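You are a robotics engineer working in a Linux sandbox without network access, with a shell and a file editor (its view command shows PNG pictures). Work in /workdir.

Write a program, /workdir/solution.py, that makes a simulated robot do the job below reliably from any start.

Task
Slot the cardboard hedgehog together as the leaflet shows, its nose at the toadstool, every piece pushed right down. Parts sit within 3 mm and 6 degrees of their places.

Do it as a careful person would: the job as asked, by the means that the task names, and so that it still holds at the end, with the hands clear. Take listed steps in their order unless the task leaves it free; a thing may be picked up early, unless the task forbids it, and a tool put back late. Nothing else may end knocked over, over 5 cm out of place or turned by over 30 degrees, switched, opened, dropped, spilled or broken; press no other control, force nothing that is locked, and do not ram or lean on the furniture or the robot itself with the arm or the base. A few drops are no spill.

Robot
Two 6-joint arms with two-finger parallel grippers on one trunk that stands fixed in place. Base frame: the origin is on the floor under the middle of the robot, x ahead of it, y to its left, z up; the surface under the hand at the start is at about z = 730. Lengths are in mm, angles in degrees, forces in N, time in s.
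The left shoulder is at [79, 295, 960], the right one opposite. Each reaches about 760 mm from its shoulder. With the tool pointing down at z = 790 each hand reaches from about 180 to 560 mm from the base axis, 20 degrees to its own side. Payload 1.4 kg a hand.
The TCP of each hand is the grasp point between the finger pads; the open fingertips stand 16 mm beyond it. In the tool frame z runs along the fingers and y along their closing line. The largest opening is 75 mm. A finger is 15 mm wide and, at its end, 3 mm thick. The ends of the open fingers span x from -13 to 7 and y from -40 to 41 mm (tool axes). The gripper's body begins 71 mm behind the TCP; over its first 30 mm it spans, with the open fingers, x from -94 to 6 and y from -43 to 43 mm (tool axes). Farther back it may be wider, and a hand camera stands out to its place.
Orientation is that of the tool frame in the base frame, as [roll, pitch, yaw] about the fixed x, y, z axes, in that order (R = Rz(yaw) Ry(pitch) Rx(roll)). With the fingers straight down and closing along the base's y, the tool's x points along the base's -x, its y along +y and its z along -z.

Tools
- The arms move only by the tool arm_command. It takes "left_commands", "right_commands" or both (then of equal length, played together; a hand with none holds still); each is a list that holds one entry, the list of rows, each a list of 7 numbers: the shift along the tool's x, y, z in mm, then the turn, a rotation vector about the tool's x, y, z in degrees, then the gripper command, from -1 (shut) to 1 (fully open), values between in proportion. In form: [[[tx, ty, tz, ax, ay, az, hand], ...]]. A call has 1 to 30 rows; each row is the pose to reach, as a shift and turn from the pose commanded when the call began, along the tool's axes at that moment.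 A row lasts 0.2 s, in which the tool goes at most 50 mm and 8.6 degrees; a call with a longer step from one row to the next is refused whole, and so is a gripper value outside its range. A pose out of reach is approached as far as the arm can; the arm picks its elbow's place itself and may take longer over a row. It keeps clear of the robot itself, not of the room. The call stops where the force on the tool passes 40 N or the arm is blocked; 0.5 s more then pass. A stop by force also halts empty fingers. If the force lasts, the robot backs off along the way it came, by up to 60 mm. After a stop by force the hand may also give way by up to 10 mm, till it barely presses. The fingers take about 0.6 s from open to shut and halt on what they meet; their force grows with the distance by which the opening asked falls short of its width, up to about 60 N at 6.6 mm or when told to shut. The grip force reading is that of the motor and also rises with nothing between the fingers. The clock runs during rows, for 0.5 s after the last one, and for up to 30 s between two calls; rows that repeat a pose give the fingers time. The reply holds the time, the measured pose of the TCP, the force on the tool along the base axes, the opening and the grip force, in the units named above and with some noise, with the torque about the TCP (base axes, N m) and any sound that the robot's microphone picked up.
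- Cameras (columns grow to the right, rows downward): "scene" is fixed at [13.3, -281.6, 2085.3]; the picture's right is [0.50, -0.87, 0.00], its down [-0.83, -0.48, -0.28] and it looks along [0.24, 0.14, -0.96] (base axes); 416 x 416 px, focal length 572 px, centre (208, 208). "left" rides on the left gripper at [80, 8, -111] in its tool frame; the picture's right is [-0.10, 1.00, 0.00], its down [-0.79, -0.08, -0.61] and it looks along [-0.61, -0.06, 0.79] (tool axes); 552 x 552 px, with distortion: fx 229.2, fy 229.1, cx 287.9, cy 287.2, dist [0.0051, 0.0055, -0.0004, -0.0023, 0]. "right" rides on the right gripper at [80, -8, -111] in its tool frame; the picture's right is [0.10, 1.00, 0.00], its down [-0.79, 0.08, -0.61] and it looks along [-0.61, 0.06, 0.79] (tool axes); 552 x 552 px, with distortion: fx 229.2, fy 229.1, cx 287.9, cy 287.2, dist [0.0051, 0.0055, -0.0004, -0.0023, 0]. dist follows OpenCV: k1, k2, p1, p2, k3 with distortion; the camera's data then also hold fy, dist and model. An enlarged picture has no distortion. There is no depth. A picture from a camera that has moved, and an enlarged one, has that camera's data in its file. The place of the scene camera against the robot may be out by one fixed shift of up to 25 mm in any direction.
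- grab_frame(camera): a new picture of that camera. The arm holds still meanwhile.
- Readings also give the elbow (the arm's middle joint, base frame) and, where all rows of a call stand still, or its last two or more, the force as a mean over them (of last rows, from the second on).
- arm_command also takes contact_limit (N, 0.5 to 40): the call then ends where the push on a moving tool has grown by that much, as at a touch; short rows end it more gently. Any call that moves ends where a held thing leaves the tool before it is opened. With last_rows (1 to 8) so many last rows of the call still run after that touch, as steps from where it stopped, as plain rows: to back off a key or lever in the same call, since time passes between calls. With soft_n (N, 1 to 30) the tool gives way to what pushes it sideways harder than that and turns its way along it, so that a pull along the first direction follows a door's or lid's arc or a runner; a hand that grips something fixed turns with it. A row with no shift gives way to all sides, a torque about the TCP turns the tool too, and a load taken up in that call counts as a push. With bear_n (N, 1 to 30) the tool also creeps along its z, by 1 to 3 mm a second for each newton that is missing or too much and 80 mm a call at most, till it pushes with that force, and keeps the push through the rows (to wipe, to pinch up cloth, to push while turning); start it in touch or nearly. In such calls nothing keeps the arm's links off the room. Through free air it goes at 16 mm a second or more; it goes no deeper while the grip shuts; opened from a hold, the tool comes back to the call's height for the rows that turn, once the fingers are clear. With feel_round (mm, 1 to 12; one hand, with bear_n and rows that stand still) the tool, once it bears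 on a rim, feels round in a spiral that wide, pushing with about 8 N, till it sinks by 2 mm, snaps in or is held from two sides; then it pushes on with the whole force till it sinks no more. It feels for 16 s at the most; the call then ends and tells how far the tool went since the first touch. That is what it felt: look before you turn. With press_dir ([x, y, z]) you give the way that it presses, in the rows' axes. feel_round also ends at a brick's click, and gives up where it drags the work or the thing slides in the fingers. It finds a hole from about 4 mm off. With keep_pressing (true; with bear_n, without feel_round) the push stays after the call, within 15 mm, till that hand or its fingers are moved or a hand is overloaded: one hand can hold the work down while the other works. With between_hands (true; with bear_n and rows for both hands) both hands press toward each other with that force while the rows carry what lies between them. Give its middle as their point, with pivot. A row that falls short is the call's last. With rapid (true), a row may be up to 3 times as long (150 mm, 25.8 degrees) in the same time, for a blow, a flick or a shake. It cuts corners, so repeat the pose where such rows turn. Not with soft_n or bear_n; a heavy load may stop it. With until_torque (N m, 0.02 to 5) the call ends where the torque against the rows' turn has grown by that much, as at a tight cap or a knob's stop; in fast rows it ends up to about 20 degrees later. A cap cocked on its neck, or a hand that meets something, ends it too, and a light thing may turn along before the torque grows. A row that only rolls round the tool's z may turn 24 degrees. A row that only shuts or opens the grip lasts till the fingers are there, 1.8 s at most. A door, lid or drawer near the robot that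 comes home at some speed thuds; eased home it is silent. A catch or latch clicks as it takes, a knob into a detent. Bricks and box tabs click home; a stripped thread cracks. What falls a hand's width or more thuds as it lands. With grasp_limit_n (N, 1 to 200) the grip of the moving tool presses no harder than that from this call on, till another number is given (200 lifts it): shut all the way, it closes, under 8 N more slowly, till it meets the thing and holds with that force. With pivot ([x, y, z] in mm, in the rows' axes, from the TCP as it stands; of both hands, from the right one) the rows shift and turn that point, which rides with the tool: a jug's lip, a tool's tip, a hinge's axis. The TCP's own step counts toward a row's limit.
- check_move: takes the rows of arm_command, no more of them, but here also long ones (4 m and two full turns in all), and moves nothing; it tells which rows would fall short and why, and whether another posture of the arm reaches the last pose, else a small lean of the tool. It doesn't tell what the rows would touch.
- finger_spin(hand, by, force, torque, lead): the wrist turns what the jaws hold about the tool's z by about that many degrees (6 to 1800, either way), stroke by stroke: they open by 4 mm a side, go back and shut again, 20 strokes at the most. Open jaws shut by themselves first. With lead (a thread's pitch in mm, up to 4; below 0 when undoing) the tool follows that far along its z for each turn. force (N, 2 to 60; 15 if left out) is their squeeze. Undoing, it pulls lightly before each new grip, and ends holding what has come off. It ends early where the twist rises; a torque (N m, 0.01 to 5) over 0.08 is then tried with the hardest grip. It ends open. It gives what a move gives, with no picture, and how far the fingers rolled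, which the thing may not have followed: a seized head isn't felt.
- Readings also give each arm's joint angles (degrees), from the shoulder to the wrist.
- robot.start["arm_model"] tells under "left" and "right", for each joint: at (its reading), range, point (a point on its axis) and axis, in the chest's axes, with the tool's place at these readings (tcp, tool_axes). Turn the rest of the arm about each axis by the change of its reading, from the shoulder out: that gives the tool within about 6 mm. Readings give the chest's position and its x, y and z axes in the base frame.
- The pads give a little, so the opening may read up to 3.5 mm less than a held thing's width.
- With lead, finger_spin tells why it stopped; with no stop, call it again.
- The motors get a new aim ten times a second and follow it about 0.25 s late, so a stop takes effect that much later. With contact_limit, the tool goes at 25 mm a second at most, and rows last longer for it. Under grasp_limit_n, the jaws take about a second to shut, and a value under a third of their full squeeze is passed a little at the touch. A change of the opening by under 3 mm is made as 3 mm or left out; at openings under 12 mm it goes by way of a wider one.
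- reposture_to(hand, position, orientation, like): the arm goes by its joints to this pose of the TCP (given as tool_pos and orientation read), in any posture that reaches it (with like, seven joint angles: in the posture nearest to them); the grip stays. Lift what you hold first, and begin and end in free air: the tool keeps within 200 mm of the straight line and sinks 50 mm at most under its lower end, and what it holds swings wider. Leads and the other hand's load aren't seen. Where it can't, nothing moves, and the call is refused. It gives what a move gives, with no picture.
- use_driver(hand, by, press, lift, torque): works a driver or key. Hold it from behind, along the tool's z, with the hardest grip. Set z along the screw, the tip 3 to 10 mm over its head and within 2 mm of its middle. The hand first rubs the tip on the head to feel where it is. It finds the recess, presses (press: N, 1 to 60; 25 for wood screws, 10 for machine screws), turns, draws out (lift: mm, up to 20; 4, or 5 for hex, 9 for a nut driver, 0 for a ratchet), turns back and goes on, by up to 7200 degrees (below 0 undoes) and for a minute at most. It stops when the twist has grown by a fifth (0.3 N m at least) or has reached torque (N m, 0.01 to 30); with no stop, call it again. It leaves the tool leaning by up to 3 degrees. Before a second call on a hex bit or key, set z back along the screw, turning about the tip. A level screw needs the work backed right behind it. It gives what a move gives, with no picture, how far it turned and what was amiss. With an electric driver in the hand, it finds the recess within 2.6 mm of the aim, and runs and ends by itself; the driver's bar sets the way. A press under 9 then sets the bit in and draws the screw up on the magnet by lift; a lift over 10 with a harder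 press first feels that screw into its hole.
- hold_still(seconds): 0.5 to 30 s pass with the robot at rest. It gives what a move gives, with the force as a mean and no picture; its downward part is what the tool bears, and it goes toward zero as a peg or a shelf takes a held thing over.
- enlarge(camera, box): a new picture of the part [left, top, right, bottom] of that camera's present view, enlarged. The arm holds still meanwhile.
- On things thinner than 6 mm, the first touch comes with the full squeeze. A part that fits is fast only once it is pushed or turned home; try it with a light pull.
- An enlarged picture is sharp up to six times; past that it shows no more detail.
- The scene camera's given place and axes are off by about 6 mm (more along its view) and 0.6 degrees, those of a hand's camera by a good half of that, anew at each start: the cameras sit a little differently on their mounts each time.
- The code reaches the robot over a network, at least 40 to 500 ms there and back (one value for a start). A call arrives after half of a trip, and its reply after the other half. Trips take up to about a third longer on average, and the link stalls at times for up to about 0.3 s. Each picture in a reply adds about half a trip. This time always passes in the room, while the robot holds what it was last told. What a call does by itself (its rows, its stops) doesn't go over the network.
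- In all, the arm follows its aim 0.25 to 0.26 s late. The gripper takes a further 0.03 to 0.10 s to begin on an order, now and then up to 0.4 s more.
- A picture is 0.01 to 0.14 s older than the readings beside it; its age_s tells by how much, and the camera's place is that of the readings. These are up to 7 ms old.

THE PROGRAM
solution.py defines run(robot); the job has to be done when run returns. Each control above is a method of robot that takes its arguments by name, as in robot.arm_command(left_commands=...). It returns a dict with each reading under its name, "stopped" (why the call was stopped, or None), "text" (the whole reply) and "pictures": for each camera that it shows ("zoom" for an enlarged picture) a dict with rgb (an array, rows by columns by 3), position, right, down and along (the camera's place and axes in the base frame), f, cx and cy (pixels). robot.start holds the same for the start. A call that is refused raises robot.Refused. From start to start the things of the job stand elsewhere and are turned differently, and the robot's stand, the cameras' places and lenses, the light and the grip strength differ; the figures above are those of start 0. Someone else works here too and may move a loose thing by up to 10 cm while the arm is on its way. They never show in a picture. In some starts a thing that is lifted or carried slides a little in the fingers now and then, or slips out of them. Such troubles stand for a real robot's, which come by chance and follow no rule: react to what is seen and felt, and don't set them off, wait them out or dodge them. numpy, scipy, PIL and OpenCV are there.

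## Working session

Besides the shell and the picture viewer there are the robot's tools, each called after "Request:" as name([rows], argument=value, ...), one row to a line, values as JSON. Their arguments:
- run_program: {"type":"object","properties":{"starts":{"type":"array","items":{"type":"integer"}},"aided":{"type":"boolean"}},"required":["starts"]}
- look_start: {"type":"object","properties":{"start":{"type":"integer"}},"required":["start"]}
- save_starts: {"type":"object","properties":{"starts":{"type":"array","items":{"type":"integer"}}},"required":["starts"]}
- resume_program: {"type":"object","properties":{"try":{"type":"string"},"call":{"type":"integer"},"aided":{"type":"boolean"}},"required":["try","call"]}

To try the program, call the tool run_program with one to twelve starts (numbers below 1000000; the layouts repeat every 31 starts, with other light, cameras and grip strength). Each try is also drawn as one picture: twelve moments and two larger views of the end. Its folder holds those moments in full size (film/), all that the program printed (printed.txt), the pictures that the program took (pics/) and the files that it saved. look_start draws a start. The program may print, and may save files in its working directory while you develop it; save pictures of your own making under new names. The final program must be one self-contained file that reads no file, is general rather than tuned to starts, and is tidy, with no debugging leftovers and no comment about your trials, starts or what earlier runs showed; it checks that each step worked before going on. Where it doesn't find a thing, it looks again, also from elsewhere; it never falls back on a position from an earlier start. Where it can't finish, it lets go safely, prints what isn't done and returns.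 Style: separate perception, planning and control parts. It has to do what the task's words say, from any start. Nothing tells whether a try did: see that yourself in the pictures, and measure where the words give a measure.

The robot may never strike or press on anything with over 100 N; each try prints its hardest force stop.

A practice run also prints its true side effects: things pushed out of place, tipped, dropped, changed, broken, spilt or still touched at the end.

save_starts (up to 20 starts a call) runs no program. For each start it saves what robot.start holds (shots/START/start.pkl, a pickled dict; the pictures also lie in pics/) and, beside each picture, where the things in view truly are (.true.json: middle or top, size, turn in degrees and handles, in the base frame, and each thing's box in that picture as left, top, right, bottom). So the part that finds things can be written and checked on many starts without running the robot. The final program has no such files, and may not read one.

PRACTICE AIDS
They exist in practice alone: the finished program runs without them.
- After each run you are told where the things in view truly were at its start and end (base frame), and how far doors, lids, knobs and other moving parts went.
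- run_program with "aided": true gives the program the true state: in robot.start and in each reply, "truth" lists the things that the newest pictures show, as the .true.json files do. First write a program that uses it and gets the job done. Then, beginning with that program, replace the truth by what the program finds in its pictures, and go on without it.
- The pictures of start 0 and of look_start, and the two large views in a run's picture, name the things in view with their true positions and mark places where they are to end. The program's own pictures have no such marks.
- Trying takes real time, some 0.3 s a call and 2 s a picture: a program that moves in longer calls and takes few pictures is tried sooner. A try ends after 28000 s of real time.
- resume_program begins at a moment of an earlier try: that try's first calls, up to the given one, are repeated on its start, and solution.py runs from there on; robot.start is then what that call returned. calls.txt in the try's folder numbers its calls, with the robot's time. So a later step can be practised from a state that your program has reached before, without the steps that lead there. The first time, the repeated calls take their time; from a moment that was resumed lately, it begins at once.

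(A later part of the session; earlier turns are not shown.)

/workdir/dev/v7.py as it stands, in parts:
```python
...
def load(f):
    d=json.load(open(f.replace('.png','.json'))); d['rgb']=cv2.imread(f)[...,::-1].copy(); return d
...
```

Request:
run_program(starts=[140848,689559,783920,311656,536405,276057,512737,436468,976658,716510,52550,674476])

```text
start 140848: the program ran to its end; ended at 944 s after 595 calls; force stops 0; side effects: none; picture: runs/045_start140848/film.png
truly, at the start (base frame, mm): leg arch middle [450.0, 210.0, 778.0], turned -90.0 degrees; leg arch middle [450.0, -410.0, 778.0], turned -90.0 degrees; hedgehog flank middle [300.0, -93.0, 773.0], turned -90.0 degrees; hedgehog flank middle [245.0, -93.0, 773.0], turned -90.0 degrees; yellow spiny rib middle [450.0, 120.0, 777.0], turned -90.0 degrees; orange spiny rib middle [450.0, 75.0, 781.0], turned -90.0 degrees; red spiny rib middle [285.0, 165.0, 785.0], turned -90.0 degrees; brown spiny rib middle [285.0, 75.0, 788.0], turned -90.0 degrees; brown spiny rib middle [285.0, -365.0, 788.0], turned -90.0 degrees; red spiny rib middle [285.0, -275.0, 785.0], turned -90.0 degrees; orange spiny rib middle [450.0, -320.0, 781.0], turned -90.0 degrees; yellow spiny rib middle [285.0, -320.0, 777.0], turned -90.0 degrees; ear piece middle [450.0, 165.0, 775.0], turned -90.0 degrees; nose piece middle [450.0, -275.0, 767.0], turned -90.0 degrees; card apple middle [285.0, -410.0, 783.0], turned 0.0 degrees; card toadstool middle [285.0, 210.0, 776.0], turned 0.0 degrees
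truly, at the end (base frame, mm): leg arch middle [425.0, -53.0, 785.0], turned -90.0 degrees; leg arch middle [425.0, -168.0, 785.0], turned -90.0 degrees; hedgehog flank middle [436.0, -92.0, 813.0], turned -90.0 degrees; hedgehog flank middle [414.0, -92.0, 813.0], turned -90.0 degrees; yellow spiny rib middle [425.0, -41.0, 832.0], turned -90.0 degrees; orange spiny rib middle [425.0, -64.0, 836.0], turned -90.0 degrees; red spiny rib middle [424.0, -156.0, 840.0], turned -90.0 degrees; brown spiny rib middle [425.0, -110.0, 844.0], turned -90.0 degrees; brown spiny rib middle [425.0, -133.0, 844.0], turned -90.0 degrees; red spiny rib middle [425.0, -88.0, 840.0], turned -90.0 degrees; orange spiny rib middle [424.0, -179.0, 836.0], turned -90.0 degrees; yellow spiny rib middle [424.0, -203.0, 832.0], turned -90.0 degrees; ear piece middle [426.0, -18.0, 833.0], turned -90.0 degrees; nose piece middle [426.0, 25.0, 814.0], turned -90.0 degrees; card apple middle [424.0, -122.0, 885.0], turned -90.0 degrees; card toadstool middle [379.0, 13.0, 783.0], turned -90.0 degrees
The hedgehog is complete.

start 689559: the program ran to its end; ended at 983 s after 582 calls; force stops 0; side effects: none; picture: runs/045_start689559/film.png
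truly, at the start (base frame, mm): leg arch middle [500.0, 260.0, 778.0], turned -90.0 degrees; leg arch middle [500.0, -360.0, 778.0], turned -90.0 degrees; hedgehog flank middle [350.0, -43.0, 773.0], turned -90.0 degrees; hedgehog flank middle [295.0, -43.0, 773.0], turned -90.0 degrees; yellow spiny rib middle [500.0, 170.0, 777.0], turned -90.0 degrees; orange spiny rib middle [500.0, 125.0, 781.0], turned -90.0 degrees; red spiny rib middle [335.0, 215.0, 785.0], turned -90.0 degrees; brown spiny rib middle [335.0, 125.0, 788.0], turned -90.0 degrees; brown spiny rib middle [335.0, -315.0, 788.0], turned -90.0 degrees; red spiny rib middle [335.0, -225.0, 785.0], turned -90.0 degrees; orange spiny rib middle [500.0, -270.0, 781.0], turned -90.0 degrees; yellow spiny rib middle [335.0, -270.0, 777.0], turned -90.0 degrees; ear piece middle [500.0, 215.0, 775.0], turned -90.0 degrees; nose piece middle [500.0, -225.0, 767.0], turned -90.0 degrees; card apple middle [335.0, -360.0, 783.0], turned 0.0 degrees; card toadstool middle [335.0, 260.0, 776.0], turned 0.0 degrees
truly, at the end (base frame, mm): leg arch middle [474.0, -3.0, 785.0], turned -90.0 degrees; leg arch middle [475.0, -118.0, 785.0], turned -90.0 degrees; hedgehog flank middle [463.0, -42.0, 813.0], turned -90.0 degrees; hedgehog flank middle [485.0, -42.0, 813.0], turned -90.0 degrees; yellow spiny rib middle [474.0, 8.0, 832.0], turned -90.0 degrees; orange spiny rib middle [474.0, -15.0, 836.0], turned -90.0 degrees; red spiny rib middle [474.0, -38.0, 840.0], turned -90.0 degrees; brown spiny rib middle [474.0, -61.0, 844.0], turned -90.0 degrees; brown spiny rib middle [474.0, -84.0, 844.0], turned -90.0 degrees; red spiny rib middle [475.0, -107.0, 840.0], turned -90.0 degrees; orange spiny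 rib middle [475.0, -130.0, 836.0], turned -90.0 degrees; yellow spiny rib middle [475.0, -153.0, 832.0], turned -90.0 degrees; ear piece middle [474.0, 31.0, 833.0], turned -90.0 degrees; nose piece middle [474.0, 75.0, 814.0], turned -89.0 degrees; card apple middle [474.0, -72.0, 885.0], turned 90.0 degrees; card toadstool middle [428.0, 62.0, 783.0], turned -90.0 degrees
The hedgehog is complete.

start 783920: the program ran to its end; ended at 963 s after 585 calls; force stops 0; side effects: none; picture: runs/045_start783920/film.png
truly, at the start (base frame, mm): leg arch middle [500.0, 260.0, 778.0], turned -90.0 degrees; leg arch middle [500.0, -360.0, 778.0], turned -90.0 degrees; hedgehog flank middle [350.0, -43.0, 773.0], turned -90.0 degrees; hedgehog flank middle [295.0, -43.0, 773.0], turned -90.0 degrees; yellow spiny rib middle [500.0, 170.0, 777.0], turned -90.0 degrees; orange spiny rib middle [500.0, 125.0, 781.0], turned -90.0 degrees; red spiny rib middle [335.0, 215.0, 785.0], turned -90.0 degrees; brown spiny rib middle [335.0, 125.0, 788.0], turned -90.0 degrees; brown spiny rib middle [335.0, -315.0, 788.0], turned -90.0 degrees; red spiny rib middle [335.0, -225.0, 785.0], turned -90.0 degrees; orange spiny rib middle [500.0, -270.0, 781.0], turned -90.0 degrees; yellow spiny rib middle [335.0, -270.0, 777.0], turned -90.0 degrees; ear piece middle [500.0, 215.0, 775.0], turned -90.0 degrees; nose piece middle [500.0, -225.0, 767.0], turned -90.0 degrees; card apple middle [335.0, -360.0, 783.0], turned 0.0 degrees; card toadstool middle [335.0, 260.0, 776.0], turned 0.0 degrees
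truly, at the end (base frame, mm): leg arch middle [475.0, -4.0, 785.0], turned -90.0 degrees; leg arch middle [475.0, -119.0, 785.0], turned -90.0 degrees; hedgehog flank middle [486.0, -43.0, 813.0], turned -90.0 degrees; hedgehog flank middle [464.0, -43.0, 813.0], turned -90.0 degrees; yellow spiny rib middle [475.0, 8.0, 832.0], turned -90.0 degrees; orange spiny rib middle [475.0, -15.0, 836.0], turned -90.0 degrees; red spiny rib middle [475.0, -38.0, 840.0], turned -90.0 degrees; brown spiny rib middle [475.0, -62.0, 844.0], turned -90.0 degrees; brown spiny rib middle [475.0, -84.0, 844.0], turned -90.0 degrees; red spiny rib middle [475.0, -107.0, 840.0], turned -90.0 degrees; orange spiny rib middle [475.0, -131.0, 836.0], turned -90.0 degrees; yellow spiny rib middle [476.0, -153.0, 832.0], turned -90.0 degrees; ear piece middle [475.0, 30.0, 833.0], turned -90.0 degrees; nose piece middle [475.0, 74.0, 814.0], turned -90.0 degrees; card apple middle [475.0, -73.0, 885.0], turned 90.0 degrees; card toadstool middle [428.0, 62.0, 783.0], turned -90.0 degrees
The hedgehog is complete.

start 311656: the program ran to its end; ended at 883 s after 573 calls; force stops 0; side effects: none; picture: runs/045_start311656/film.png
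truly, at the start (base frame, mm): leg arch middle [550.0, 260.0, 778.0], turned -90.0 degrees; leg arch middle [550.0, -360.0, 778.0], turned -90.0 degrees; hedgehog flank middle [400.0, -43.0, 773.0], turned -90.0 degrees; hedgehog flank middle [345.0, -43.0, 773.0], turned -90.0 degrees; yellow spiny rib middle [550.0, 170.0, 777.0], turned -90.0 degrees; orange spiny rib middle [550.0, 125.0, 781.0], turned -90.0 degrees; red spiny rib middle [385.0, 215.0, 785.0], turned -90.0 degrees; brown spiny rib middle [385.0, 125.0, 788.0], turned -90.0 degrees; brown spiny rib middle [385.0, -315.0, 788.0], turned -90.0 degrees; red spiny rib middle [385.0, -225.0, 785.0], turned -90.0 degrees; orange spiny rib middle [550.0, -270.0, 781.0], turned -90.0 degrees; yellow spiny rib middle [385.0, -270.0, 777.0], turned -90.0 degrees; ear piece middle [550.0, 215.0, 775.0], turned -90.0 degrees; nose piece middle [550.0, -225.0, 767.0], turned -90.0 degrees; card apple middle [385.0, -360.0, 783.0], turned 0.0 degrees; card toadstool middle [385.0, 260.0, 776.0], turned 0.0 degrees
truly, at the end (base frame, mm): leg arch middle [524.0, -3.0, 785.0], turned -90.0 degrees; leg arch middle [524.0, -118.0, 785.0], turned -90.0 degrees; hedgehog flank middle [513.0, -42.0, 813.0], turned -90.0 degrees; hedgehog flank middle [535.0, -42.0, 813.0], turned -90.0 degrees; yellow spiny rib middle [524.0, 9.0, 832.0], turned -90.0 degrees; orange spiny rib middle [524.0, -14.0, 836.0], turned -90.0 degrees; red spiny rib middle [524.0, -37.0, 840.0], turned -90.0 degrees; brown spiny rib middle [524.0, -60.0, 844.0], turned -90.0 degrees; brown spiny rib middle [524.0, -83.0, 844.0], turned -90.0 degrees; red spiny rib middle [524.0, -106.0, 840.0], turned -90.0 degrees; orange spiny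 rib middle [524.0, -129.0, 836.0], turned -90.0 degrees; yellow spiny rib middle [523.0, -152.0, 832.0], turned -90.0 degrees; ear piece middle [524.0, 32.0, 833.0], turned -90.0 degrees; nose piece middle [525.0, 75.0, 814.0], turned -89.0 degrees; card apple middle [523.0, -72.0, 885.0], turned 91.0 degrees; card toadstool middle [477.0, 63.0, 783.0], turned -90.0 degrees
The hedgehog is complete.

start 536405: the program ran to its end; ended at 935 s after 596 calls; force stops 0; side effects: none; picture: runs/045_start536405/film.png
truly, at the start (base frame, mm): leg arch middle [500.0, 360.0, 778.0], turned -90.0 degrees; leg arch middle [500.0, -260.0, 778.0], turned -90.0 degrees; hedgehog flank middle [350.0, 57.0, 773.0], turned -90.0 degrees; hedgehog flank middle [295.0, 57.0, 773.0], turned -90.0 degrees; yellow spiny rib middle [500.0, 270.0, 777.0], turned -90.0 degrees; orange spiny rib middle [500.0, 225.0, 781.0], turned -90.0 degrees; red spiny rib middle [335.0, 315.0, 785.0], turned -90.0 degrees; brown spiny rib middle [335.0, 225.0, 788.0], turned -90.0 degrees; brown spiny rib middle [335.0, -215.0, 788.0], turned -90.0 degrees; red spiny rib middle [335.0, -125.0, 785.0], turned -90.0 degrees; orange spiny rib middle [500.0, -170.0, 781.0], turned -90.0 degrees; yellow spiny rib middle [335.0, -170.0, 777.0], turned -90.0 degrees; ear piece middle [500.0, 315.0, 775.0], turned -90.0 degrees; nose piece middle [500.0, -125.0, 767.0], turned -90.0 degrees; card apple middle [335.0, -260.0, 783.0], turned 0.0 degrees; card toadstool middle [335.0, 360.0, 776.0], turned 0.0 degrees
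truly, at the end (base frame, mm): leg arch middle [475.0, 97.0, 785.0], turned -90.0 degrees; leg arch middle [474.0, -19.0, 785.0], turned -90.0 degrees; hedgehog flank middle [485.0, 57.0, 813.0], turned -90.0 degrees; hedgehog flank middle [463.0, 58.0, 813.0], turned -90.0 degrees; yellow spiny rib middle [474.0, 108.0, 832.0], turned -90.0 degrees; orange spiny rib middle [474.0, 85.0, 836.0], turned -90.0 degrees; red spiny rib middle [474.0, 62.0, 840.0], turned -90.0 degrees; brown spiny rib middle [474.0, 39.0, 844.0], turned -90.0 degrees; brown spiny rib middle [474.0, 16.0, 844.0], turned -90.0 degrees; red spiny rib middle [474.0, -7.0, 840.0], turned -90.0 degrees; orange spiny rib middle [474.0, -30.0, 836.0], turned -90.0 degrees; yellow spiny rib middle [474.0, -53.0, 832.0], turned -90.0 degrees; ear piece middle [475.0, 131.0, 833.0], turned -90.0 degrees; nose piece middle [475.0, 175.0, 814.0], turned -90.0 degrees; card apple middle [474.0, 27.0, 885.0], turned 90.0 degrees; card toadstool middle [428.0, 162.0, 783.0], turned 90.0 degrees
The hedgehog is complete.

start 276057: the program ran to its end; ended at 799 s after 562 calls; force stops 0; side effects: none; picture: runs/045_start276057/film.png
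truly, at the start (base frame, mm): leg arch middle [550.0, 210.0, 778.0], turned -90.0 degrees; leg arch middle [550.0, -410.0, 778.0], turned -90.0 degrees; hedgehog flank middle [400.0, -93.0, 773.0], turned -90.0 degrees; hedgehog flank middle [345.0, -93.0, 773.0], turned -90.0 degrees; yellow spiny rib middle [550.0, 120.0, 777.0], turned -90.0 degrees; orange spiny rib middle [550.0, 75.0, 781.0], turned -90.0 degrees; red spiny rib middle [385.0, 165.0, 785.0], turned -90.0 degrees; brown spiny rib middle [385.0, 75.0, 788.0], turned -90.0 degrees; brown spiny rib middle [385.0, -365.0, 788.0], turned -90.0 degrees; red spiny rib middle [385.0, -275.0, 785.0], turned -90.0 degrees; orange spiny rib middle [550.0, -320.0, 781.0], turned -90.0 degrees; yellow spiny rib middle [385.0, -320.0, 777.0], turned -90.0 degrees; ear piece middle [550.0, 165.0, 775.0], turned -90.0 degrees; nose piece middle [550.0, -275.0, 767.0], turned -90.0 degrees; card apple middle [385.0, -410.0, 783.0], turned 0.0 degrees; card toadstool middle [385.0, 210.0, 776.0], turned 0.0 degrees
truly, at the end (base frame, mm): leg arch middle [524.0, -54.0, 785.0], turned -90.0 degrees; leg arch middle [524.0, -169.0, 785.0], turned -90.0 degrees; hedgehog flank middle [513.0, -93.0, 813.0], turned -90.0 degrees; hedgehog flank middle [535.0, -93.0, 813.0], turned -90.0 degrees; yellow spiny rib middle [524.0, -42.0, 832.0], turned -90.0 degrees; orange spiny rib middle [524.0, -65.0, 836.0], turned -90.0 degrees; red spiny rib middle [524.0, -88.0, 840.0], turned -90.0 degrees; brown spiny rib middle [524.0, -111.0, 844.0], turned -90.0 degrees; brown spiny rib middle [524.0, -134.0, 844.0], turned -90.0 degrees; red spiny rib middle [524.0, -157.0, 840.0], turned -90.0 degrees; orange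 spiny rib middle [524.0, -180.0, 836.0], turned -90.0 degrees; yellow spiny rib middle [524.0, -203.0, 832.0], turned -90.0 degrees; ear piece middle [525.0, -19.0, 833.0], turned -90.0 degrees; nose piece middle [525.0, 24.0, 814.0], turned -90.0 degrees; card apple middle [524.0, -123.0, 885.0], turned 90.0 degrees; card toadstool middle [477.0, 12.0, 783.0], turned -90.0 degrees
The hedgehog is complete.

start 512737: the program ran to its end; ended at 1259 s after 812 calls; force stops 0; side effects: none; picture: runs/045_start512737/film.png
truly, at the start (base frame, mm): leg arch middle [450.0, 260.0, 778.0], turned -90.0 degrees; leg arch middle [450.0, -360.0, 778.0], turned -90.0 degrees; hedgehog flank middle [300.0, -43.0, 773.0], turned -90.0 degrees; hedgehog flank middle [245.0, -43.0, 773.0], turned -90.0 degrees; yellow spiny rib middle [450.0, 170.0, 777.0], turned -90.0 degrees; orange spiny rib middle [450.0, 125.0, 781.0], turned -90.0 degrees; red spiny rib middle [285.0, 215.0, 785.0], turned -90.0 degrees; brown spiny rib middle [285.0, 125.0, 788.0], turned -90.0 degrees; brown spiny rib middle [285.0, -315.0, 788.0], turned -90.0 degrees; red spiny rib middle [285.0, -225.0, 785.0], turned -90.0 degrees; orange spiny rib middle [450.0, -270.0, 781.0], turned -90.0 degrees; yellow spiny rib middle [285.0, -270.0, 777.0], turned -90.0 degrees; ear piece middle [450.0, 215.0, 775.0], turned -90.0 degrees; nose piece middle [450.0, -225.0, 767.0], turned -90.0 degrees; card apple middle [285.0, -360.0, 783.0], turned 0.0 degrees; card toadstool middle [285.0, 260.0, 776.0], turned 0.0 degrees
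truly, at the end (base frame, mm): leg arch middle [425.0, -4.0, 785.0], turned -90.0 degrees; leg arch middle [424.0, -119.0, 785.0], turned -90.0 degrees; hedgehog flank middle [436.0, -43.0, 813.0], turned -90.0 degrees; hedgehog flank middle [413.0, -43.0, 813.0], turned -90.0 degrees; yellow spiny rib middle [425.0, 8.0, 832.0], turned -90.0 degrees; orange spiny rib middle [424.0, -15.0, 836.0], turned -90.0 degrees; red spiny rib middle [424.0, -38.0, 840.0], turned -90.0 degrees; brown spiny rib middle [424.0, -84.0, 844.0], turned -90.0 degrees; brown spiny rib middle [424.0, -62.0, 844.0], turned -90.0 degrees; red spiny rib middle [424.0, -107.0, 840.0], turned -90.0 degrees; orange spiny rib middle [424.0, -130.0, 836.0], turned -90.0 degrees; yellow spiny rib middle [424.0, -154.0, 832.0], turned -90.0 degrees; ear piece middle [425.0, 31.0, 833.0], turned -90.0 degrees; nose piece middle [425.0, 74.0, 814.0], turned -90.0 degrees; card apple middle [448.0, -304.0, 760.0], turned -1.0 degrees; card toadstool middle [378.0, 62.0, 783.0], turned -90.0 degrees
Trying again, because the right arm was held up (stopped in row 12 (right hand): the held thing left the tool; the commanded pose is now the measured one).
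Trying again, because no apple stands on the mat.
Trying again, because no apple stands on the mat.
Stopped, because no apple stands on the mat.
Not fitted: apple

start 436468: the program ran to its end; ended at 901 s after 618 calls; force stops 0; side effects: none; picture: runs/045_start436468/film.png
truly, at the start (base frame, mm): leg arch middle [550.0, 310.0, 778.0], turned -90.0 degrees; leg arch middle [550.0, -310.0, 778.0], turned -90.0 degrees; hedgehog flank middle [400.0, 7.0, 773.0], turned -90.0 degrees; hedgehog flank middle [345.0, 7.0, 773.0], turned -90.0 degrees; yellow spiny rib middle [550.0, 220.0, 777.0], turned -90.0 degrees; orange spiny rib middle [550.0, 175.0, 781.0], turned -90.0 degrees; red spiny rib middle [385.0, 265.0, 785.0], turned -90.0 degrees; brown spiny rib middle [385.0, 175.0, 788.0], turned -90.0 degrees; brown spiny rib middle [385.0, -265.0, 788.0], turned -90.0 degrees; red spiny rib middle [385.0, -175.0, 785.0], turned -90.0 degrees; orange spiny rib middle [550.0, -220.0, 781.0], turned -90.0 degrees; yellow spiny rib middle [385.0, -220.0, 777.0], turned -90.0 degrees; ear piece middle [550.0, 265.0, 775.0], turned -90.0 degrees; nose piece middle [550.0, -175.0, 767.0], turned -90.0 degrees; card apple middle [385.0, -310.0, 783.0], turned 0.0 degrees; card toadstool middle [385.0, 310.0, 776.0], turned 0.0 degrees
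truly, at the end (base frame, mm): leg arch middle [524.0, 47.0, 785.0], turned -90.0 degrees; hedgehog flank middle [513.0, 8.0, 813.0], turned -90.0 degrees; hedgehog flank middle [535.0, 8.0, 813.0], turned -90.0 degrees; yellow spiny rib middle [524.0, 58.0, 832.0], turned -90.0 degrees; orange spiny rib middle [524.0, 35.0, 836.0], turned -90.0 degrees; red spiny rib middle [524.0, 12.0, 840.0], turned -89.0 degrees; brown spiny rib middle [524.0, -11.0, 844.0], turned -90.0 degrees; brown spiny rib middle [524.0, -34.0, 844.0], turned -90.0 degrees; red spiny rib middle [524.0, -57.0, 840.0], turned -90.0 degrees; orange spiny rib middle [524.0, -80.0, 836.0], turned -90.0 degrees; yellow spiny rib middle [524.0, -103.0, 832.0], turned -90.0 degrees; ear piece middle [525.0, 81.0, 833.0], turned -90.0 degrees; nose piece middle [525.0, 125.0, 814.0], turned -91.0 degrees; card apple middle [524.0, -22.0, 885.0], turned 90.0 degrees; card toadstool middle [478.0, 113.0, 783.0], turned -89.0 degrees
The hedgehog is complete.

start 976658: the program ran to its end; ended at 949 s after 618 calls; force stops 0; side effects: none; picture: runs/045_start976658/film.png
truly, at the start (base frame, mm): leg arch middle [550.0, 310.0, 778.0], turned -90.0 degrees; leg arch middle [550.0, -310.0, 778.0], turned -90.0 degrees; hedgehog flank middle [400.0, 7.0, 773.0], turned -90.0 degrees; hedgehog flank middle [345.0, 7.0, 773.0], turned -90.0 degrees; yellow spiny rib middle [550.0, 220.0, 777.0], turned -90.0 degrees; orange spiny rib middle [550.0, 175.0, 781.0], turned -90.0 degrees; red spiny rib middle [385.0, 265.0, 785.0], turned -90.0 degrees; brown spiny rib middle [385.0, 175.0, 788.0], turned -90.0 degrees; brown spiny rib middle [385.0, -265.0, 788.0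], turned -90.0 degrees; red spiny rib middle [385.0, -175.0, 785.0], turned -90.0 degrees; orange spiny rib middle [550.0, -220.0, 781.0], turned -90.0 degrees; yellow spiny rib middle [385.0, -220.0, 777.0], turned -90.0 degrees; ear piece middle [550.0, 265.0, 775.0], turned -90.0 degrees; nose piece middle [550.0, -175.0, 767.0], turned -90.0 degrees; card apple middle [385.0, -310.0, 783.0], turned 0.0 degrees; card toadstool middle [385.0, 310.0, 776.0], turned 0.0 degrees
truly, at the end (base frame, mm): leg arch middle [523.0, 46.0, 785.0], turned -90.0 degrees; hedgehog flank middle [513.0, 7.0, 813.0], turned -90.0 degrees; hedgehog flank middle [535.0, 7.0, 813.0], turned -90.0 degrees; yellow spiny rib middle [523.0, 58.0, 832.0], turned -89.0 degrees; orange spiny rib middle [523.0, 35.0, 836.0], turned -89.0 degrees; red spiny rib middle [524.0, 12.0, 840.0], turned -89.0 degrees; brown spiny rib middle [523.0, -11.0, 844.0], turned -90.0 degrees; brown spiny rib middle [524.0, -34.0, 844.0], turned -90.0 degrees; red spiny rib middle [524.0, -57.0, 840.0], turned -90.0 degrees; orange spiny rib middle [524.0, -80.0, 836.0], turned -89.0 degrees; yellow spiny rib middle [524.0, -103.0, 832.0], turned -90.0 degrees; ear piece middle [523.0, 81.0, 833.0], turned -90.0 degrees; nose piece middle [523.0, 124.0, 814.0], turned -90.0 degrees; card apple middle [523.0, -23.0, 885.0], turned 90.0 degrees; card toadstool middle [477.0, 113.0, 783.0], turned -90.0 degrees
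The hedgehog is complete.

start 716510: the program ran to its end; ended at 998 s after 596 calls; force stops 0; side effects: none; picture: runs/045_start716510/film.png
truly, at the start (base frame, mm): leg arch middle [500.0, 310.0, 778.0], turned -90.0 degrees; leg arch middle [500.0, -310.0, 778.0], turned -90.0 degrees; hedgehog flank middle [350.0, 7.0, 773.0], turned -90.0 degrees; hedgehog flank middle [295.0, 7.0, 773.0], turned -90.0 degrees; yellow spiny rib middle [500.0, 220.0, 777.0], turned -90.0 degrees; orange spiny rib middle [500.0, 175.0, 781.0], turned -90.0 degrees; red spiny rib middle [335.0, 265.0, 785.0], turned -90.0 degrees; brown spiny rib middle [335.0, 175.0, 788.0], turned -90.0 degrees; brown spiny rib middle [335.0, -265.0, 788.0], turned -90.0 degrees; red spiny rib middle [335.0, -175.0, 785.0], turned -90.0 degrees; orange spiny rib middle [500.0, -220.0, 781.0], turned -90.0 degrees; yellow spiny rib middle [335.0, -220.0, 777.0], turned -90.0 degrees; ear piece middle [500.0, 265.0, 775.0], turned -90.0 degrees; nose piece middle [500.0, -175.0, 767.0], turned -90.0 degrees; card apple middle [335.0, -310.0, 783.0], turned 0.0 degrees; card toadstool middle [335.0, 310.0, 776.0], turned 0.0 degrees
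truly, at the end (base frame, mm): leg arch middle [474.0, 46.0, 785.0], turned -90.0 degrees; leg arch middle [474.0, -69.0, 785.0], turned -90.0 degrees; hedgehog flank middle [485.0, 7.0, 813.0], turned -90.0 degrees; hedgehog flank middle [463.0, 7.0, 813.0], turned -90.0 degrees; yellow spiny rib middle [474.0, 58.0, 832.0], turned -90.0 degrees; orange spiny rib middle [474.0, 35.0, 836.0], turned -90.0 degrees; red spiny rib middle [474.0, 12.0, 840.0], turned -90.0 degrees; brown spiny rib middle [474.0, -11.0, 844.0], turned -90.0 degrees; brown spiny rib middle [475.0, -34.0, 844.0], turned -90.0 degrees; red spiny rib middle [474.0, -57.0, 840.0], turned -90.0 degrees; orange spiny rib middle [474.0, -80.0, 836.0], turned -90.0 degrees; yellow spiny rib middle [474.0, -103.0, 832.0], turned -90.0 degrees; ear piece middle [475.0, 81.0, 833.0], turned -90.0 degrees; nose piece middle [474.0, 124.0, 814.0], turned -90.0 degrees; card apple middle [474.0, -23.0, 885.0], turned 90.0 degrees; card toadstool middle [428.0, 113.0, 783.0], turned 90.0 degrees
The hedgehog is complete.

start 52550: the program ran to its end; ended at 1024 s after 599 calls; force stops 0; side effects: none; picture: runs/045_start52550/film.png
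truly, at the start (base frame, mm): leg arch middle [500.0, 260.0, 778.0], turned -90.0 degrees; leg arch middle [500.0, -360.0, 778.0], turned -90.0 degrees; hedgehog flank middle [350.0, -43.0, 773.0], turned -90.0 degrees; hedgehog flank middle [295.0, -43.0, 773.0], turned -90.0 degrees; yellow spiny rib middle [500.0, 170.0, 777.0], turned -90.0 degrees; orange spiny rib middle [500.0, 125.0, 781.0], turned -90.0 degrees; red spiny rib middle [335.0, 215.0, 785.0], turned -90.0 degrees; brown spiny rib middle [335.0, 125.0, 788.0], turned -90.0 degrees; brown spiny rib middle [335.0, -315.0, 788.0], turned -90.0 degrees; red spiny rib middle [335.0, -225.0, 785.0], turned -90.0 degrees; orange spiny rib middle [500.0, -270.0, 781.0], turned -90.0 degrees; yellow spiny rib middle [335.0, -270.0, 777.0], turned -90.0 degrees; ear piece middle [500.0, 215.0, 775.0], turned -90.0 degrees; nose piece middle [500.0, -225.0, 767.0], turned -90.0 degrees; card apple middle [335.0, -360.0, 783.0], turned 0.0 degrees; card toadstool middle [335.0, 260.0, 776.0], turned 0.0 degrees
truly, at the end (base frame, mm): leg arch middle [475.0, -3.0, 785.0], turned -90.0 degrees; leg arch middle [474.0, -118.0, 785.0], turned -90.0 degrees; hedgehog flank middle [486.0, -42.0, 813.0], turned -90.0 degrees; hedgehog flank middle [464.0, -42.0, 813.0], turned -90.0 degrees; yellow spiny rib middle [475.0, 8.0, 832.0], turned -90.0 degrees; orange spiny rib middle [475.0, -15.0, 836.0], turned -90.0 degrees; red spiny rib middle [475.0, -38.0, 840.0], turned -90.0 degrees; brown spiny rib middle [474.0, -61.0, 844.0], turned -90.0 degrees; brown spiny rib middle [474.0, -84.0, 844.0], turned -90.0 degrees; red spiny rib middle [474.0, -107.0, 840.0], turned -90.0 degrees; orange spiny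 rib middle [474.0, -129.0, 836.0], turned -90.0 degrees; yellow spiny rib middle [474.0, -152.0, 832.0], turned -90.0 degrees; ear piece middle [475.0, 32.0, 833.0], turned -90.0 degrees; nose piece middle [475.0, 75.0, 814.0], turned -90.0 degrees; card apple middle [474.0, -72.0, 885.0], turned 90.0 degrees; card toadstool middle [428.0, 63.0, 783.0], turned -90.0 degrees
The hedgehog is complete.

start 674476: the program ran to its end; ended at 976 s after 569 calls; force stops 0; side effects: none; picture: runs/045_start674476/film.png
truly, at the start (base frame, mm): leg arch middle [500.0, 260.0, 778.0], turned -90.0 degrees; leg arch middle [500.0, -360.0, 778.0], turned -90.0 degrees; hedgehog flank middle [350.0, -43.0, 773.0], turned -90.0 degrees; hedgehog flank middle [295.0, -43.0, 773.0], turned -90.0 degrees; yellow spiny rib middle [500.0, 170.0, 777.0], turned -90.0 degrees; orange spiny rib middle [500.0, 125.0, 781.0], turned -90.0 degrees; red spiny rib middle [335.0, 215.0, 785.0], turned -90.0 degrees; brown spiny rib middle [335.0, 125.0, 788.0], turned -90.0 degrees; brown spiny rib middle [335.0, -315.0, 788.0], turned -90.0 degrees; red spiny rib middle [335.0, -225.0, 785.0], turned -90.0 degrees; orange spiny rib middle [500.0, -270.0, 781.0], turned -90.0 degrees; yellow spiny rib middle [335.0, -270.0, 777.0], turned -90.0 degrees; ear piece middle [500.0, 215.0, 775.0], turned -90.0 degrees; nose piece middle [500.0, -225.0, 767.0], turned -90.0 degrees; card apple middle [335.0, -360.0, 783.0], turned 0.0 degrees; card toadstool middle [335.0, 260.0, 776.0], turned 0.0 degrees
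truly, at the end (base frame, mm): leg arch middle [474.0, -3.0, 785.0], turned -90.0 degrees; leg arch middle [474.0, -118.0, 785.0], turned -90.0 degrees; hedgehog flank middle [485.0, -42.0, 813.0], turned -90.0 degrees; hedgehog flank middle [463.0, -42.0, 813.0], turned -90.0 degrees; yellow spiny rib middle [475.0, 9.0, 832.0], turned -90.0 degrees; orange spiny rib middle [474.0, -14.0, 836.0], turned -90.0 degrees; red spiny rib middle [474.0, -37.0, 840.0], turned -90.0 degrees; brown spiny rib middle [474.0, -60.0, 844.0], turned -90.0 degrees; brown spiny rib middle [474.0, -83.0, 844.0], turned -90.0 degrees; red spiny rib middle [474.0, -106.0, 840.0], turned -90.0 degrees; orange spiny rib middle [474.0, -129.0, 836.0], turned -90.0 degrees; yellow spiny rib middle [474.0, -152.0, 832.0], turned -90.0 degrees; ear piece middle [475.0, 32.0, 833.0], turned -90.0 degrees; nose piece middle [475.0, 75.0, 814.0], turned -90.0 degrees; card apple middle [474.0, -72.0, 885.0], turned 90.0 degrees; card toadstool middle [428.0, 63.0, 783.0], turned -90.0 degrees
The hedgehog is complete.
```

View /workdir/runs/045_start512737/film.png

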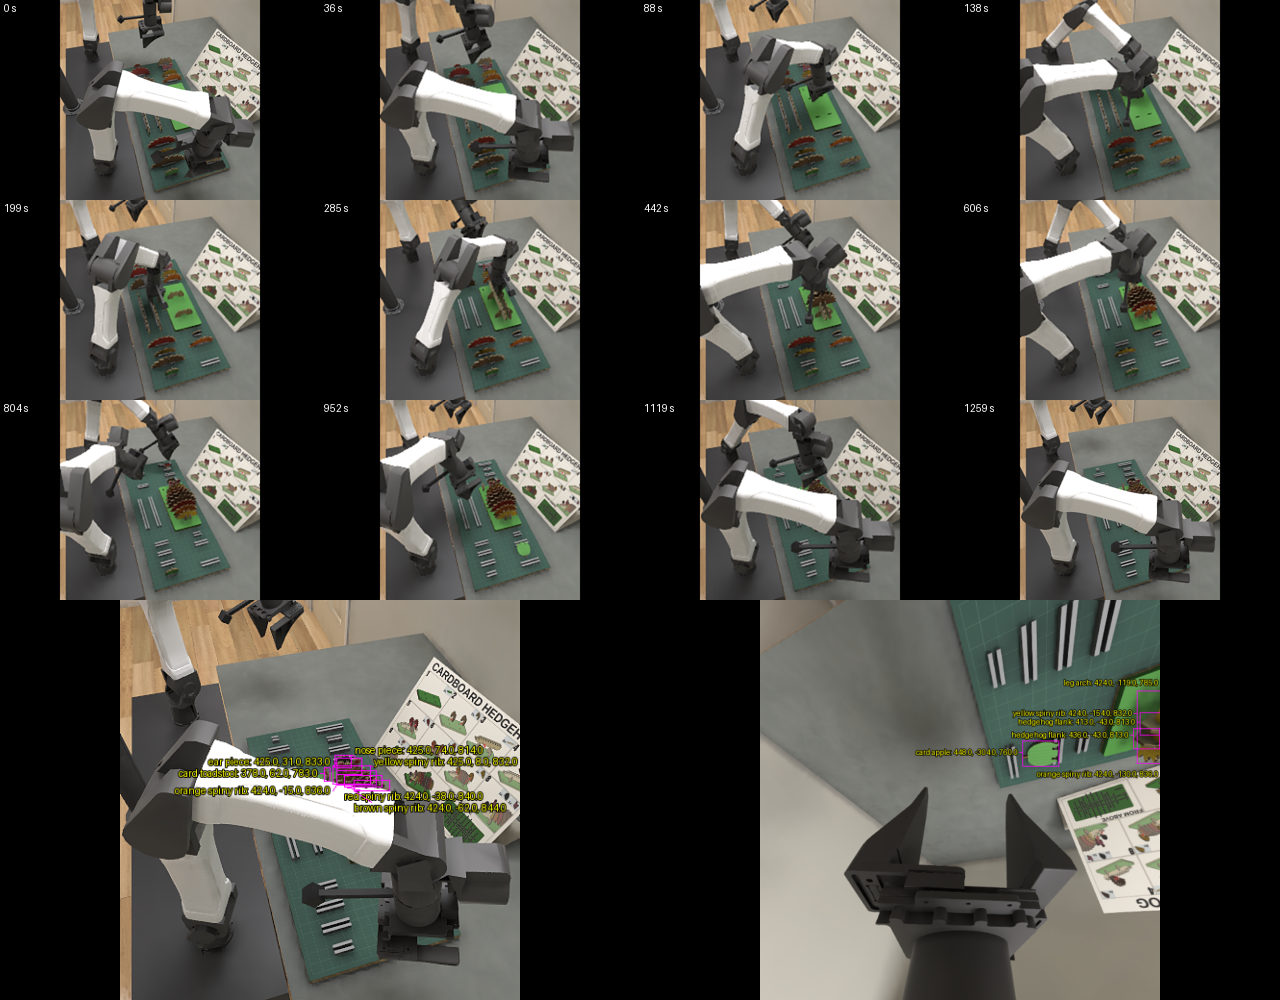

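```bash
cd /workdir; ls runs/045_start512737 runs/045_start512737/pics | head -30; ls runs/045_start512737/pics | wc -l; grep -n -i -B12 -A6 "left the tool" runs/045_start512737/calls.txt | cut -c1-200; echo; grep -l -i "left the tool" runs/*/calls.txt runs/*/printed.txt runs/*/log.txt 2>/dev/null; ls -d runs/* | wc -l
```

```text
runs/045_start512737:
calls.txt
film
film.png
pics
printed.txt
solution.py

runs/045_start512737/pics:
000_left.json
000_left.png
000_right.json
000_right.png
000_scene.json
000_scene.png
005_left.json
005_left.png
006_left.json
006_left.png
011_right.json
011_right.png
012_right.json
012_right.png
017_left.json
017_left.png
019_left.json
019_left.png
021_left.json
021_left.png
024_left.json
732

runs/045_start512737/printed.txt
runs/028_start102/log.txt
149
```

```bash
cd /workdir && sed -n 1,5p runs/045_start512737/calls.txt | cut -c1-200; sed -n 555,610p runs/045_start512737/calls.txt | cut -c1-160; grep -n -B14 -A3 "left the tool" runs/028_start102/log.txt | cut -c1-220
```

```text
1 3.0 s arm_command
2 5.5 s arm_command
3 10.3 s arm_command
4 10.4 s grab_frame
5 11.3 s grab_frame
555 824.1 s arm_command
556 824.2 s grab_frame
557 825.4 s arm_command
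558 825.5 s grab_frame
559 827.0 s arm_command
560 831.9 s arm_command
561 834.7 s arm_command
562 836.3 s arm_command
563 836.4 s grab_frame
564 837.8 s arm_command
565 839.6 s arm_command
566 841.9 s arm_command
567 842.0 s enlarge
568 842.2 s grab_frame
569 842.5 s enlarge
570 842.6 s enlarge
571 857.8 s arm_command
572 862.6 s arm_command
573 862.8 s grab_frame
574 863.0 s enlarge
575 864.9 s arm_command
576 865.0 s grab_frame
577 866.5 s arm_command
578 869.0 s arm_command
579 869.1 s grab_frame
580 871.6 s arm_command
581 874.5 s arm_command
582 874.6 s grab_frame
583 876.9 s arm_command
584 877.9 s arm_command
585 878.0 s grab_frame
586 879.2 s arm_command
587 879.3 s grab_frame
588 880.4 s arm_command
589 885.2 s arm_command
590 888.1 s arm_command
591 889.9 s arm_command
592 892.2 s arm_command
593 898.4 s arm_command
594 898.5 s grab_frame
595 900.2 s arm_command
596 900.3 s grab_frame
597 900.6 s enlarge
598 902.5 s arm_command
599 902.6 s grab_frame
600 904.1 s arm_command
601 907.0 s arm_command
602 907.1 s grab_frame
603 909.7 s arm_command
604 913.1 s arm_command
605 914.9 s arm_command
606 917.2 s arm_command
607 922.7 s arm_command
608 925.9 s arm_command
609 931.2 s arm_command
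610 932.4 s arm_command
329-  steered [ 0.4 -0.2  0.5  0.2  0.1 -0.1] [0.8, -0.1, 1.3]
330-right look [-0.3 -0.2 -0.2  0.  -0.  -0. ] doubt 3.0 0.2 91 182 1.0 0.88 [10.   0.2  0. ]
331-left look [ 0.6 -0.9 -0.1  0.4  0.2  0.1] doubt 3.6 1.2 107 313 1.0 0.89 [10.1  0.2  0. ]
332-measure orange rib [ 0.4 -0.6 -0.4  0.1 -0.1 -0.1] [0.68 0.7 ] []
333-SITS orange rib [-0.4  0.6 -0.4 -0.1  0.1 -0.1] [0.68 0.7 ]
334-CK 9 call 372
335-===== orange rib right 22.4 [-1.  0. 40.] [-0.17  0.   -0.98]
336-post left [-65.  52. 283.] [ 0.34 -0.59 -0.73] [ 38.  12.  85.  41.  75. -18.]
337-left look [ 0.1  0.7 -0.6 -0.   0.2 -0.3] doubt 6.4 1.8 56 38 1.0 0.88 [10.1  0.2  0. ]
338-right look [ 0.2 -0.7 -0.6  0.3  0.   0.1] doubt 6.1 1.2 65 467 1.0 0.87 [10.1  0.2 -0. ]
339-measure orange rib [-0.4 -0.3  0.1  0.1 -0.2 -0.8] [0.67] [([-0.4, -3.4, 0.2], [0.23]), ([-0.4, 2.9, 0.0], [0.22]), ([2.1, -7.2, 0.0], [0.17]), ([0.8, 4.2, 0.1], [0.62])]
340-right look [-0.3 -0.1  0.1  0.   0.1  0. ] doubt 3.4 0.8 54 397 1.0 0.9 [10.1  0.2 -0. ]
341-right look [ 0.3  0.3 -0.  -0.1 -0.   0. ] doubt 3.1 0.4 52 400 1.0 0.88 [10.2  0.2 -0. ]
342-took [ 0.1 -0.2 -0.4  0.   0.  -0.3] 4.4 [0.8, -0.1, 0.9]
343:STOPPED stopped in row 9 (right hand): the held thing left the tool; the commanded pose is now the measured one [ 0.1 -0.4 -0.3  0.2  0.1  0.1]
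344-MISHAP the right arm was stopped
345-left look [-0.6 -0.3 -0.3  0.1 -0.3  0.3] doubt 6.5 1.0 117 487 1.0 0.8 [10.   0.2  0. ]
346-left look [-0.1  1.5 -1.   0.2  0.  -0.2] doubt 4.8 1.9 128 579 1.0 0.83 [10.   0.2  0. ]
```

```bash
cd /workdir
cat dev/dry.py | head -70; cat dev/ed.py; cat dev/strip.py; python3 - <<'E'
import pickle
s=pickle.load(open('/workdir/shots/5/start.pkl','rb')) if __import__('os').path.exists('/workdir/shots/5/start.pkl') else None
print(s['arm_model']['left']['range'], s['arm_model']['right']['range'])
E
```

```text
"""dry run of all planning with ideal motion, from saved first checkpoints with perturbed calibration"""
import os
os.environ['OMP_NUM_THREADS']=os.environ['OPENBLAS_NUM_THREADS']='1'
from ck import *
import _core, time, io, contextlib, multiprocessing as mp
cv2.setNumThreads(0)
REC={}
def follow(self,postures,width=None,bends=None,rest=1):
    p=np.array(postures); o=REC['b'].other(self)
    g=arms_gap(self,p,o,o.joints).min()
    if g<REC['gap'][0]: REC['gap']=(round(g,1),REC['now'],self.side)
    e=p[:,2].min()
    if e<REC['elbow'][0]: REC['elbow']=(round(e,1),REC['now'],self.side)
    self.joints=self.aim=p[-1]
    if width is not None: self.width=self.opening=width
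def play(self,aims,widths=None):
    if widths is not None:
        self.width=np.atleast_1d(widths)[-1]; self.opening=max(self.width,4.3)
Arm.follow=follow; Arm.play=play
Builder.look=lambda s,a,focus=None: True
Builder.measure=lambda s,p,arms,sp,shifts=(): [1.0]*len(arms)
Builder.survey=lambda s: None
def LG(*a):
    if a[0]=='=====': REC['now']=a[1]; REC['scores'].append((a[3],a[1],a[2]))
    if a[0]=='DETOUR': REC['scores'].pop(); REC['scores'].append((a[2],'detour '+REC['now'],a[1])); REC['det']+=1
    if a[0]=='MISHAP': REC['mis'].append((REC['now'],str(a[1])))
_core.LOG=LG
_pp=_core.plan_posts
def PP(arm,subjects,things,other,op):
    r=_pp(arm,subjects,things,other,op); REC['posts']=r; REC['mid']=np.mean([carry(place,(s.low+s.high)/2) for s,place,_ in subjects],0); return r
_core.plan_posts=PP
_pw=Fitting.post_watcher
def PW(self,*a,**k):
    ok=_pw(self,*a,**k)
    if ok:
        w=min(REC['posts'],key=lambda p:np.abs(p[0]-self.watcher.joints).max())[1]
        REC['worth'].append((round(w,2),REC['now'],len(REC['posts'])))
        REC['far']+=np.linalg.norm(self.watcher.calibration.camera(self.watcher.joints)[:3,3]-REC['mid'])>390
        REC['late']+=len(a)==1
    return ok
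Fitting.post_watcher=PW
def one(job):
    path,seed=job; rng=np.random.default_rng(seed)
    b=loadck(path); REC.clear(); REC.update(b=b,gap=(999,),elbow=(999,),now='',scores=[],mis=[],det=0,worth=[],far=0,late=0)
    shift=np.r_[rng.normal(0,4,3),0,0,rng.normal(0,0.3)]
    for a in b.arms:
        c=a.calibration
        d=rng.normal(0,1,6)*[0.4,0.4,0.5,0.6,0.6,2.5]
        c.offsets=c.offsets+d; c.kit=nudged(c.kit,shift+np.r_[rng.normal(0,2,3),0,0,0])
        a.parking=PARK(a); a.joints=a.aim=a.parking.copy()
    t=time.process_time(); end='ok'
    with contextlib.redirect_stdout(io.StringIO()):
      try:
        for seats in LEAFLET:
            for k in range(len(seats)): b.fill(seats[k:])
        b.withdraw()
      except Trouble as e: end='FAIL '+str(e)
    lay=(np.round((b.arms[0].calibration.kit@b.scene.plinth)[:2,3]/25)*25).astype(int).tolist()
    return path.split('/')[-2],seed,lay,end,REC['mis'],REC['gap'],REC['elbow'],min(REC['scores']),REC['det'],round(time.process_time()-t),min(REC['worth']),'far %d late %d'%(REC['far'],REC['late'])
def PARK(a):
    return getattr(Arm,'PARKING',a.parking)
if __name__=='__main__':
    cks=sorted(sum([glob.glob(f'/workdir/runs/{r}_*/ck_0.pkl') for r in sys.argv[3:]],[]))
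    n,s0=int(sys.argv[1]),int(sys.argv[2])
    jobs=[(cks[i%len(cks)],s0+i) for i in range(n)]
    with mp.Pool(os.cpu_count()) as p:
        for r in p.imap_unordered(one,jobs): print(*[str(x).replace('np.float64','') for x in r],sep=' | ',flush=True)
def sub(f,a,b,n=1):
    s=open(f).read(); assert s.count(a)>=1,(f,a); assert n!=1 or s.count(a)==1,(f,a,s.count(a)); open(f,'w').write(s.replace(a,b))
G,K,S,P,A,B,R=['/workdir/dev/'+f for f in ('c1_geom.py','c2_kit.py','c3_see.py','c4_plan.py','c5_arm.py','c6_build.py','c7_run.py')]
import re,glob,sys
parts=[]
for f in sorted(glob.glob('/workdir/dev/c[0-9]_*.py')):
    out=[]
    for l in open(f).read().split('\n'):
        s=l.strip()
        if s.startswith(('LOG(','LOG.last','keep(')) or (s.startswith('for k,(v,bl)') and 'keep(' in s): continue
        if s.endswith('#DEV'): continue
        out.append(l)
    parts.append('\n'.join(out).strip('\n'))
t='\n\n\n'.join(parts)+'\n'
t=re.sub(r'\n{4,}','\n\n\n',t)
open(sys.argv[1],'w').write(t)
[[-148.0, 173.0], [-88.0, 118.0], [0.0, 0.0], [2.0, 175.0], [-88.0, 88.0], [2.0, 178.0], [-118.0, 118.0]] [[-148.0, 173.0], [-88.0, 118.0], [0.0, 0.0], [2.0, 175.0], [-88.0, 88.0], [2.0, 178.0], [-118.0, 118.0]]
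```

```bash
cd /workdir && ls runs/045_start512737/pics | grep png | tail -150 | tr '\n' ' ' | cut -c1-1500
```

```text
514_right.png 517_zoom.png 518_right.png 519_zoom.png 520_zoom.png 522_right.png 526_right.png 529_zoom.png 530_right.png 531_zoom.png 532_zoom.png 535_right.png 537_left.png 538_zoom.png 540_left.png 543_left.png 546_zoom.png 547_left.png 548_zoom.png 549_zoom.png 551_left.png 557_left.png 560_zoom.png 561_left.png 562_zoom.png 563_zoom.png 567_left.png 568_zoom.png 570_left.png 573_left.png 576_left.png 579_left.png 586_right.png 589_left.png 590_zoom.png 592_left.png 595_left.png 598_zoom.png 599_left.png 600_zoom.png 601_zoom.png 605_left.png 607_left.png 612_left.png 616_zoom.png 617_left.png 618_zoom.png 619_zoom.png 623_right.png 624_zoom.png 626_right.png 629_right.png 632_right.png 635_right.png 637_right.png 644_left.png 646_right.png 647_zoom.png 649_right.png 653_right.png 662_left.png 664_left.png 666_left.png 668_left.png 670_left.png 673_right.png 676_right.png 678_right.png 680_right.png 682_right.png 686_left.png 688_left.png 690_left.png 692_left.png 694_left.png 697_right.png 699_right.png 701_right.png 703_right.png 705_right.png 710_left.png 712_left.png 714_left.png 716_left.png 718_left.png 721_right.png 723_right.png 725_right.png 727_right.png 729_right.png 733_left.png 735_left.png 737_left.png 739_left.png 741_left.png 745_right.png 747_right.png 749_right.png 751_right.png 753_right.png 756_left.png 758_left.png 760_left.png 762_left.png 764_left.png 767_right.png 769_right.png 771_right.png 773_right.png 775_right.png 780_left.png 782_left.png 784
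```

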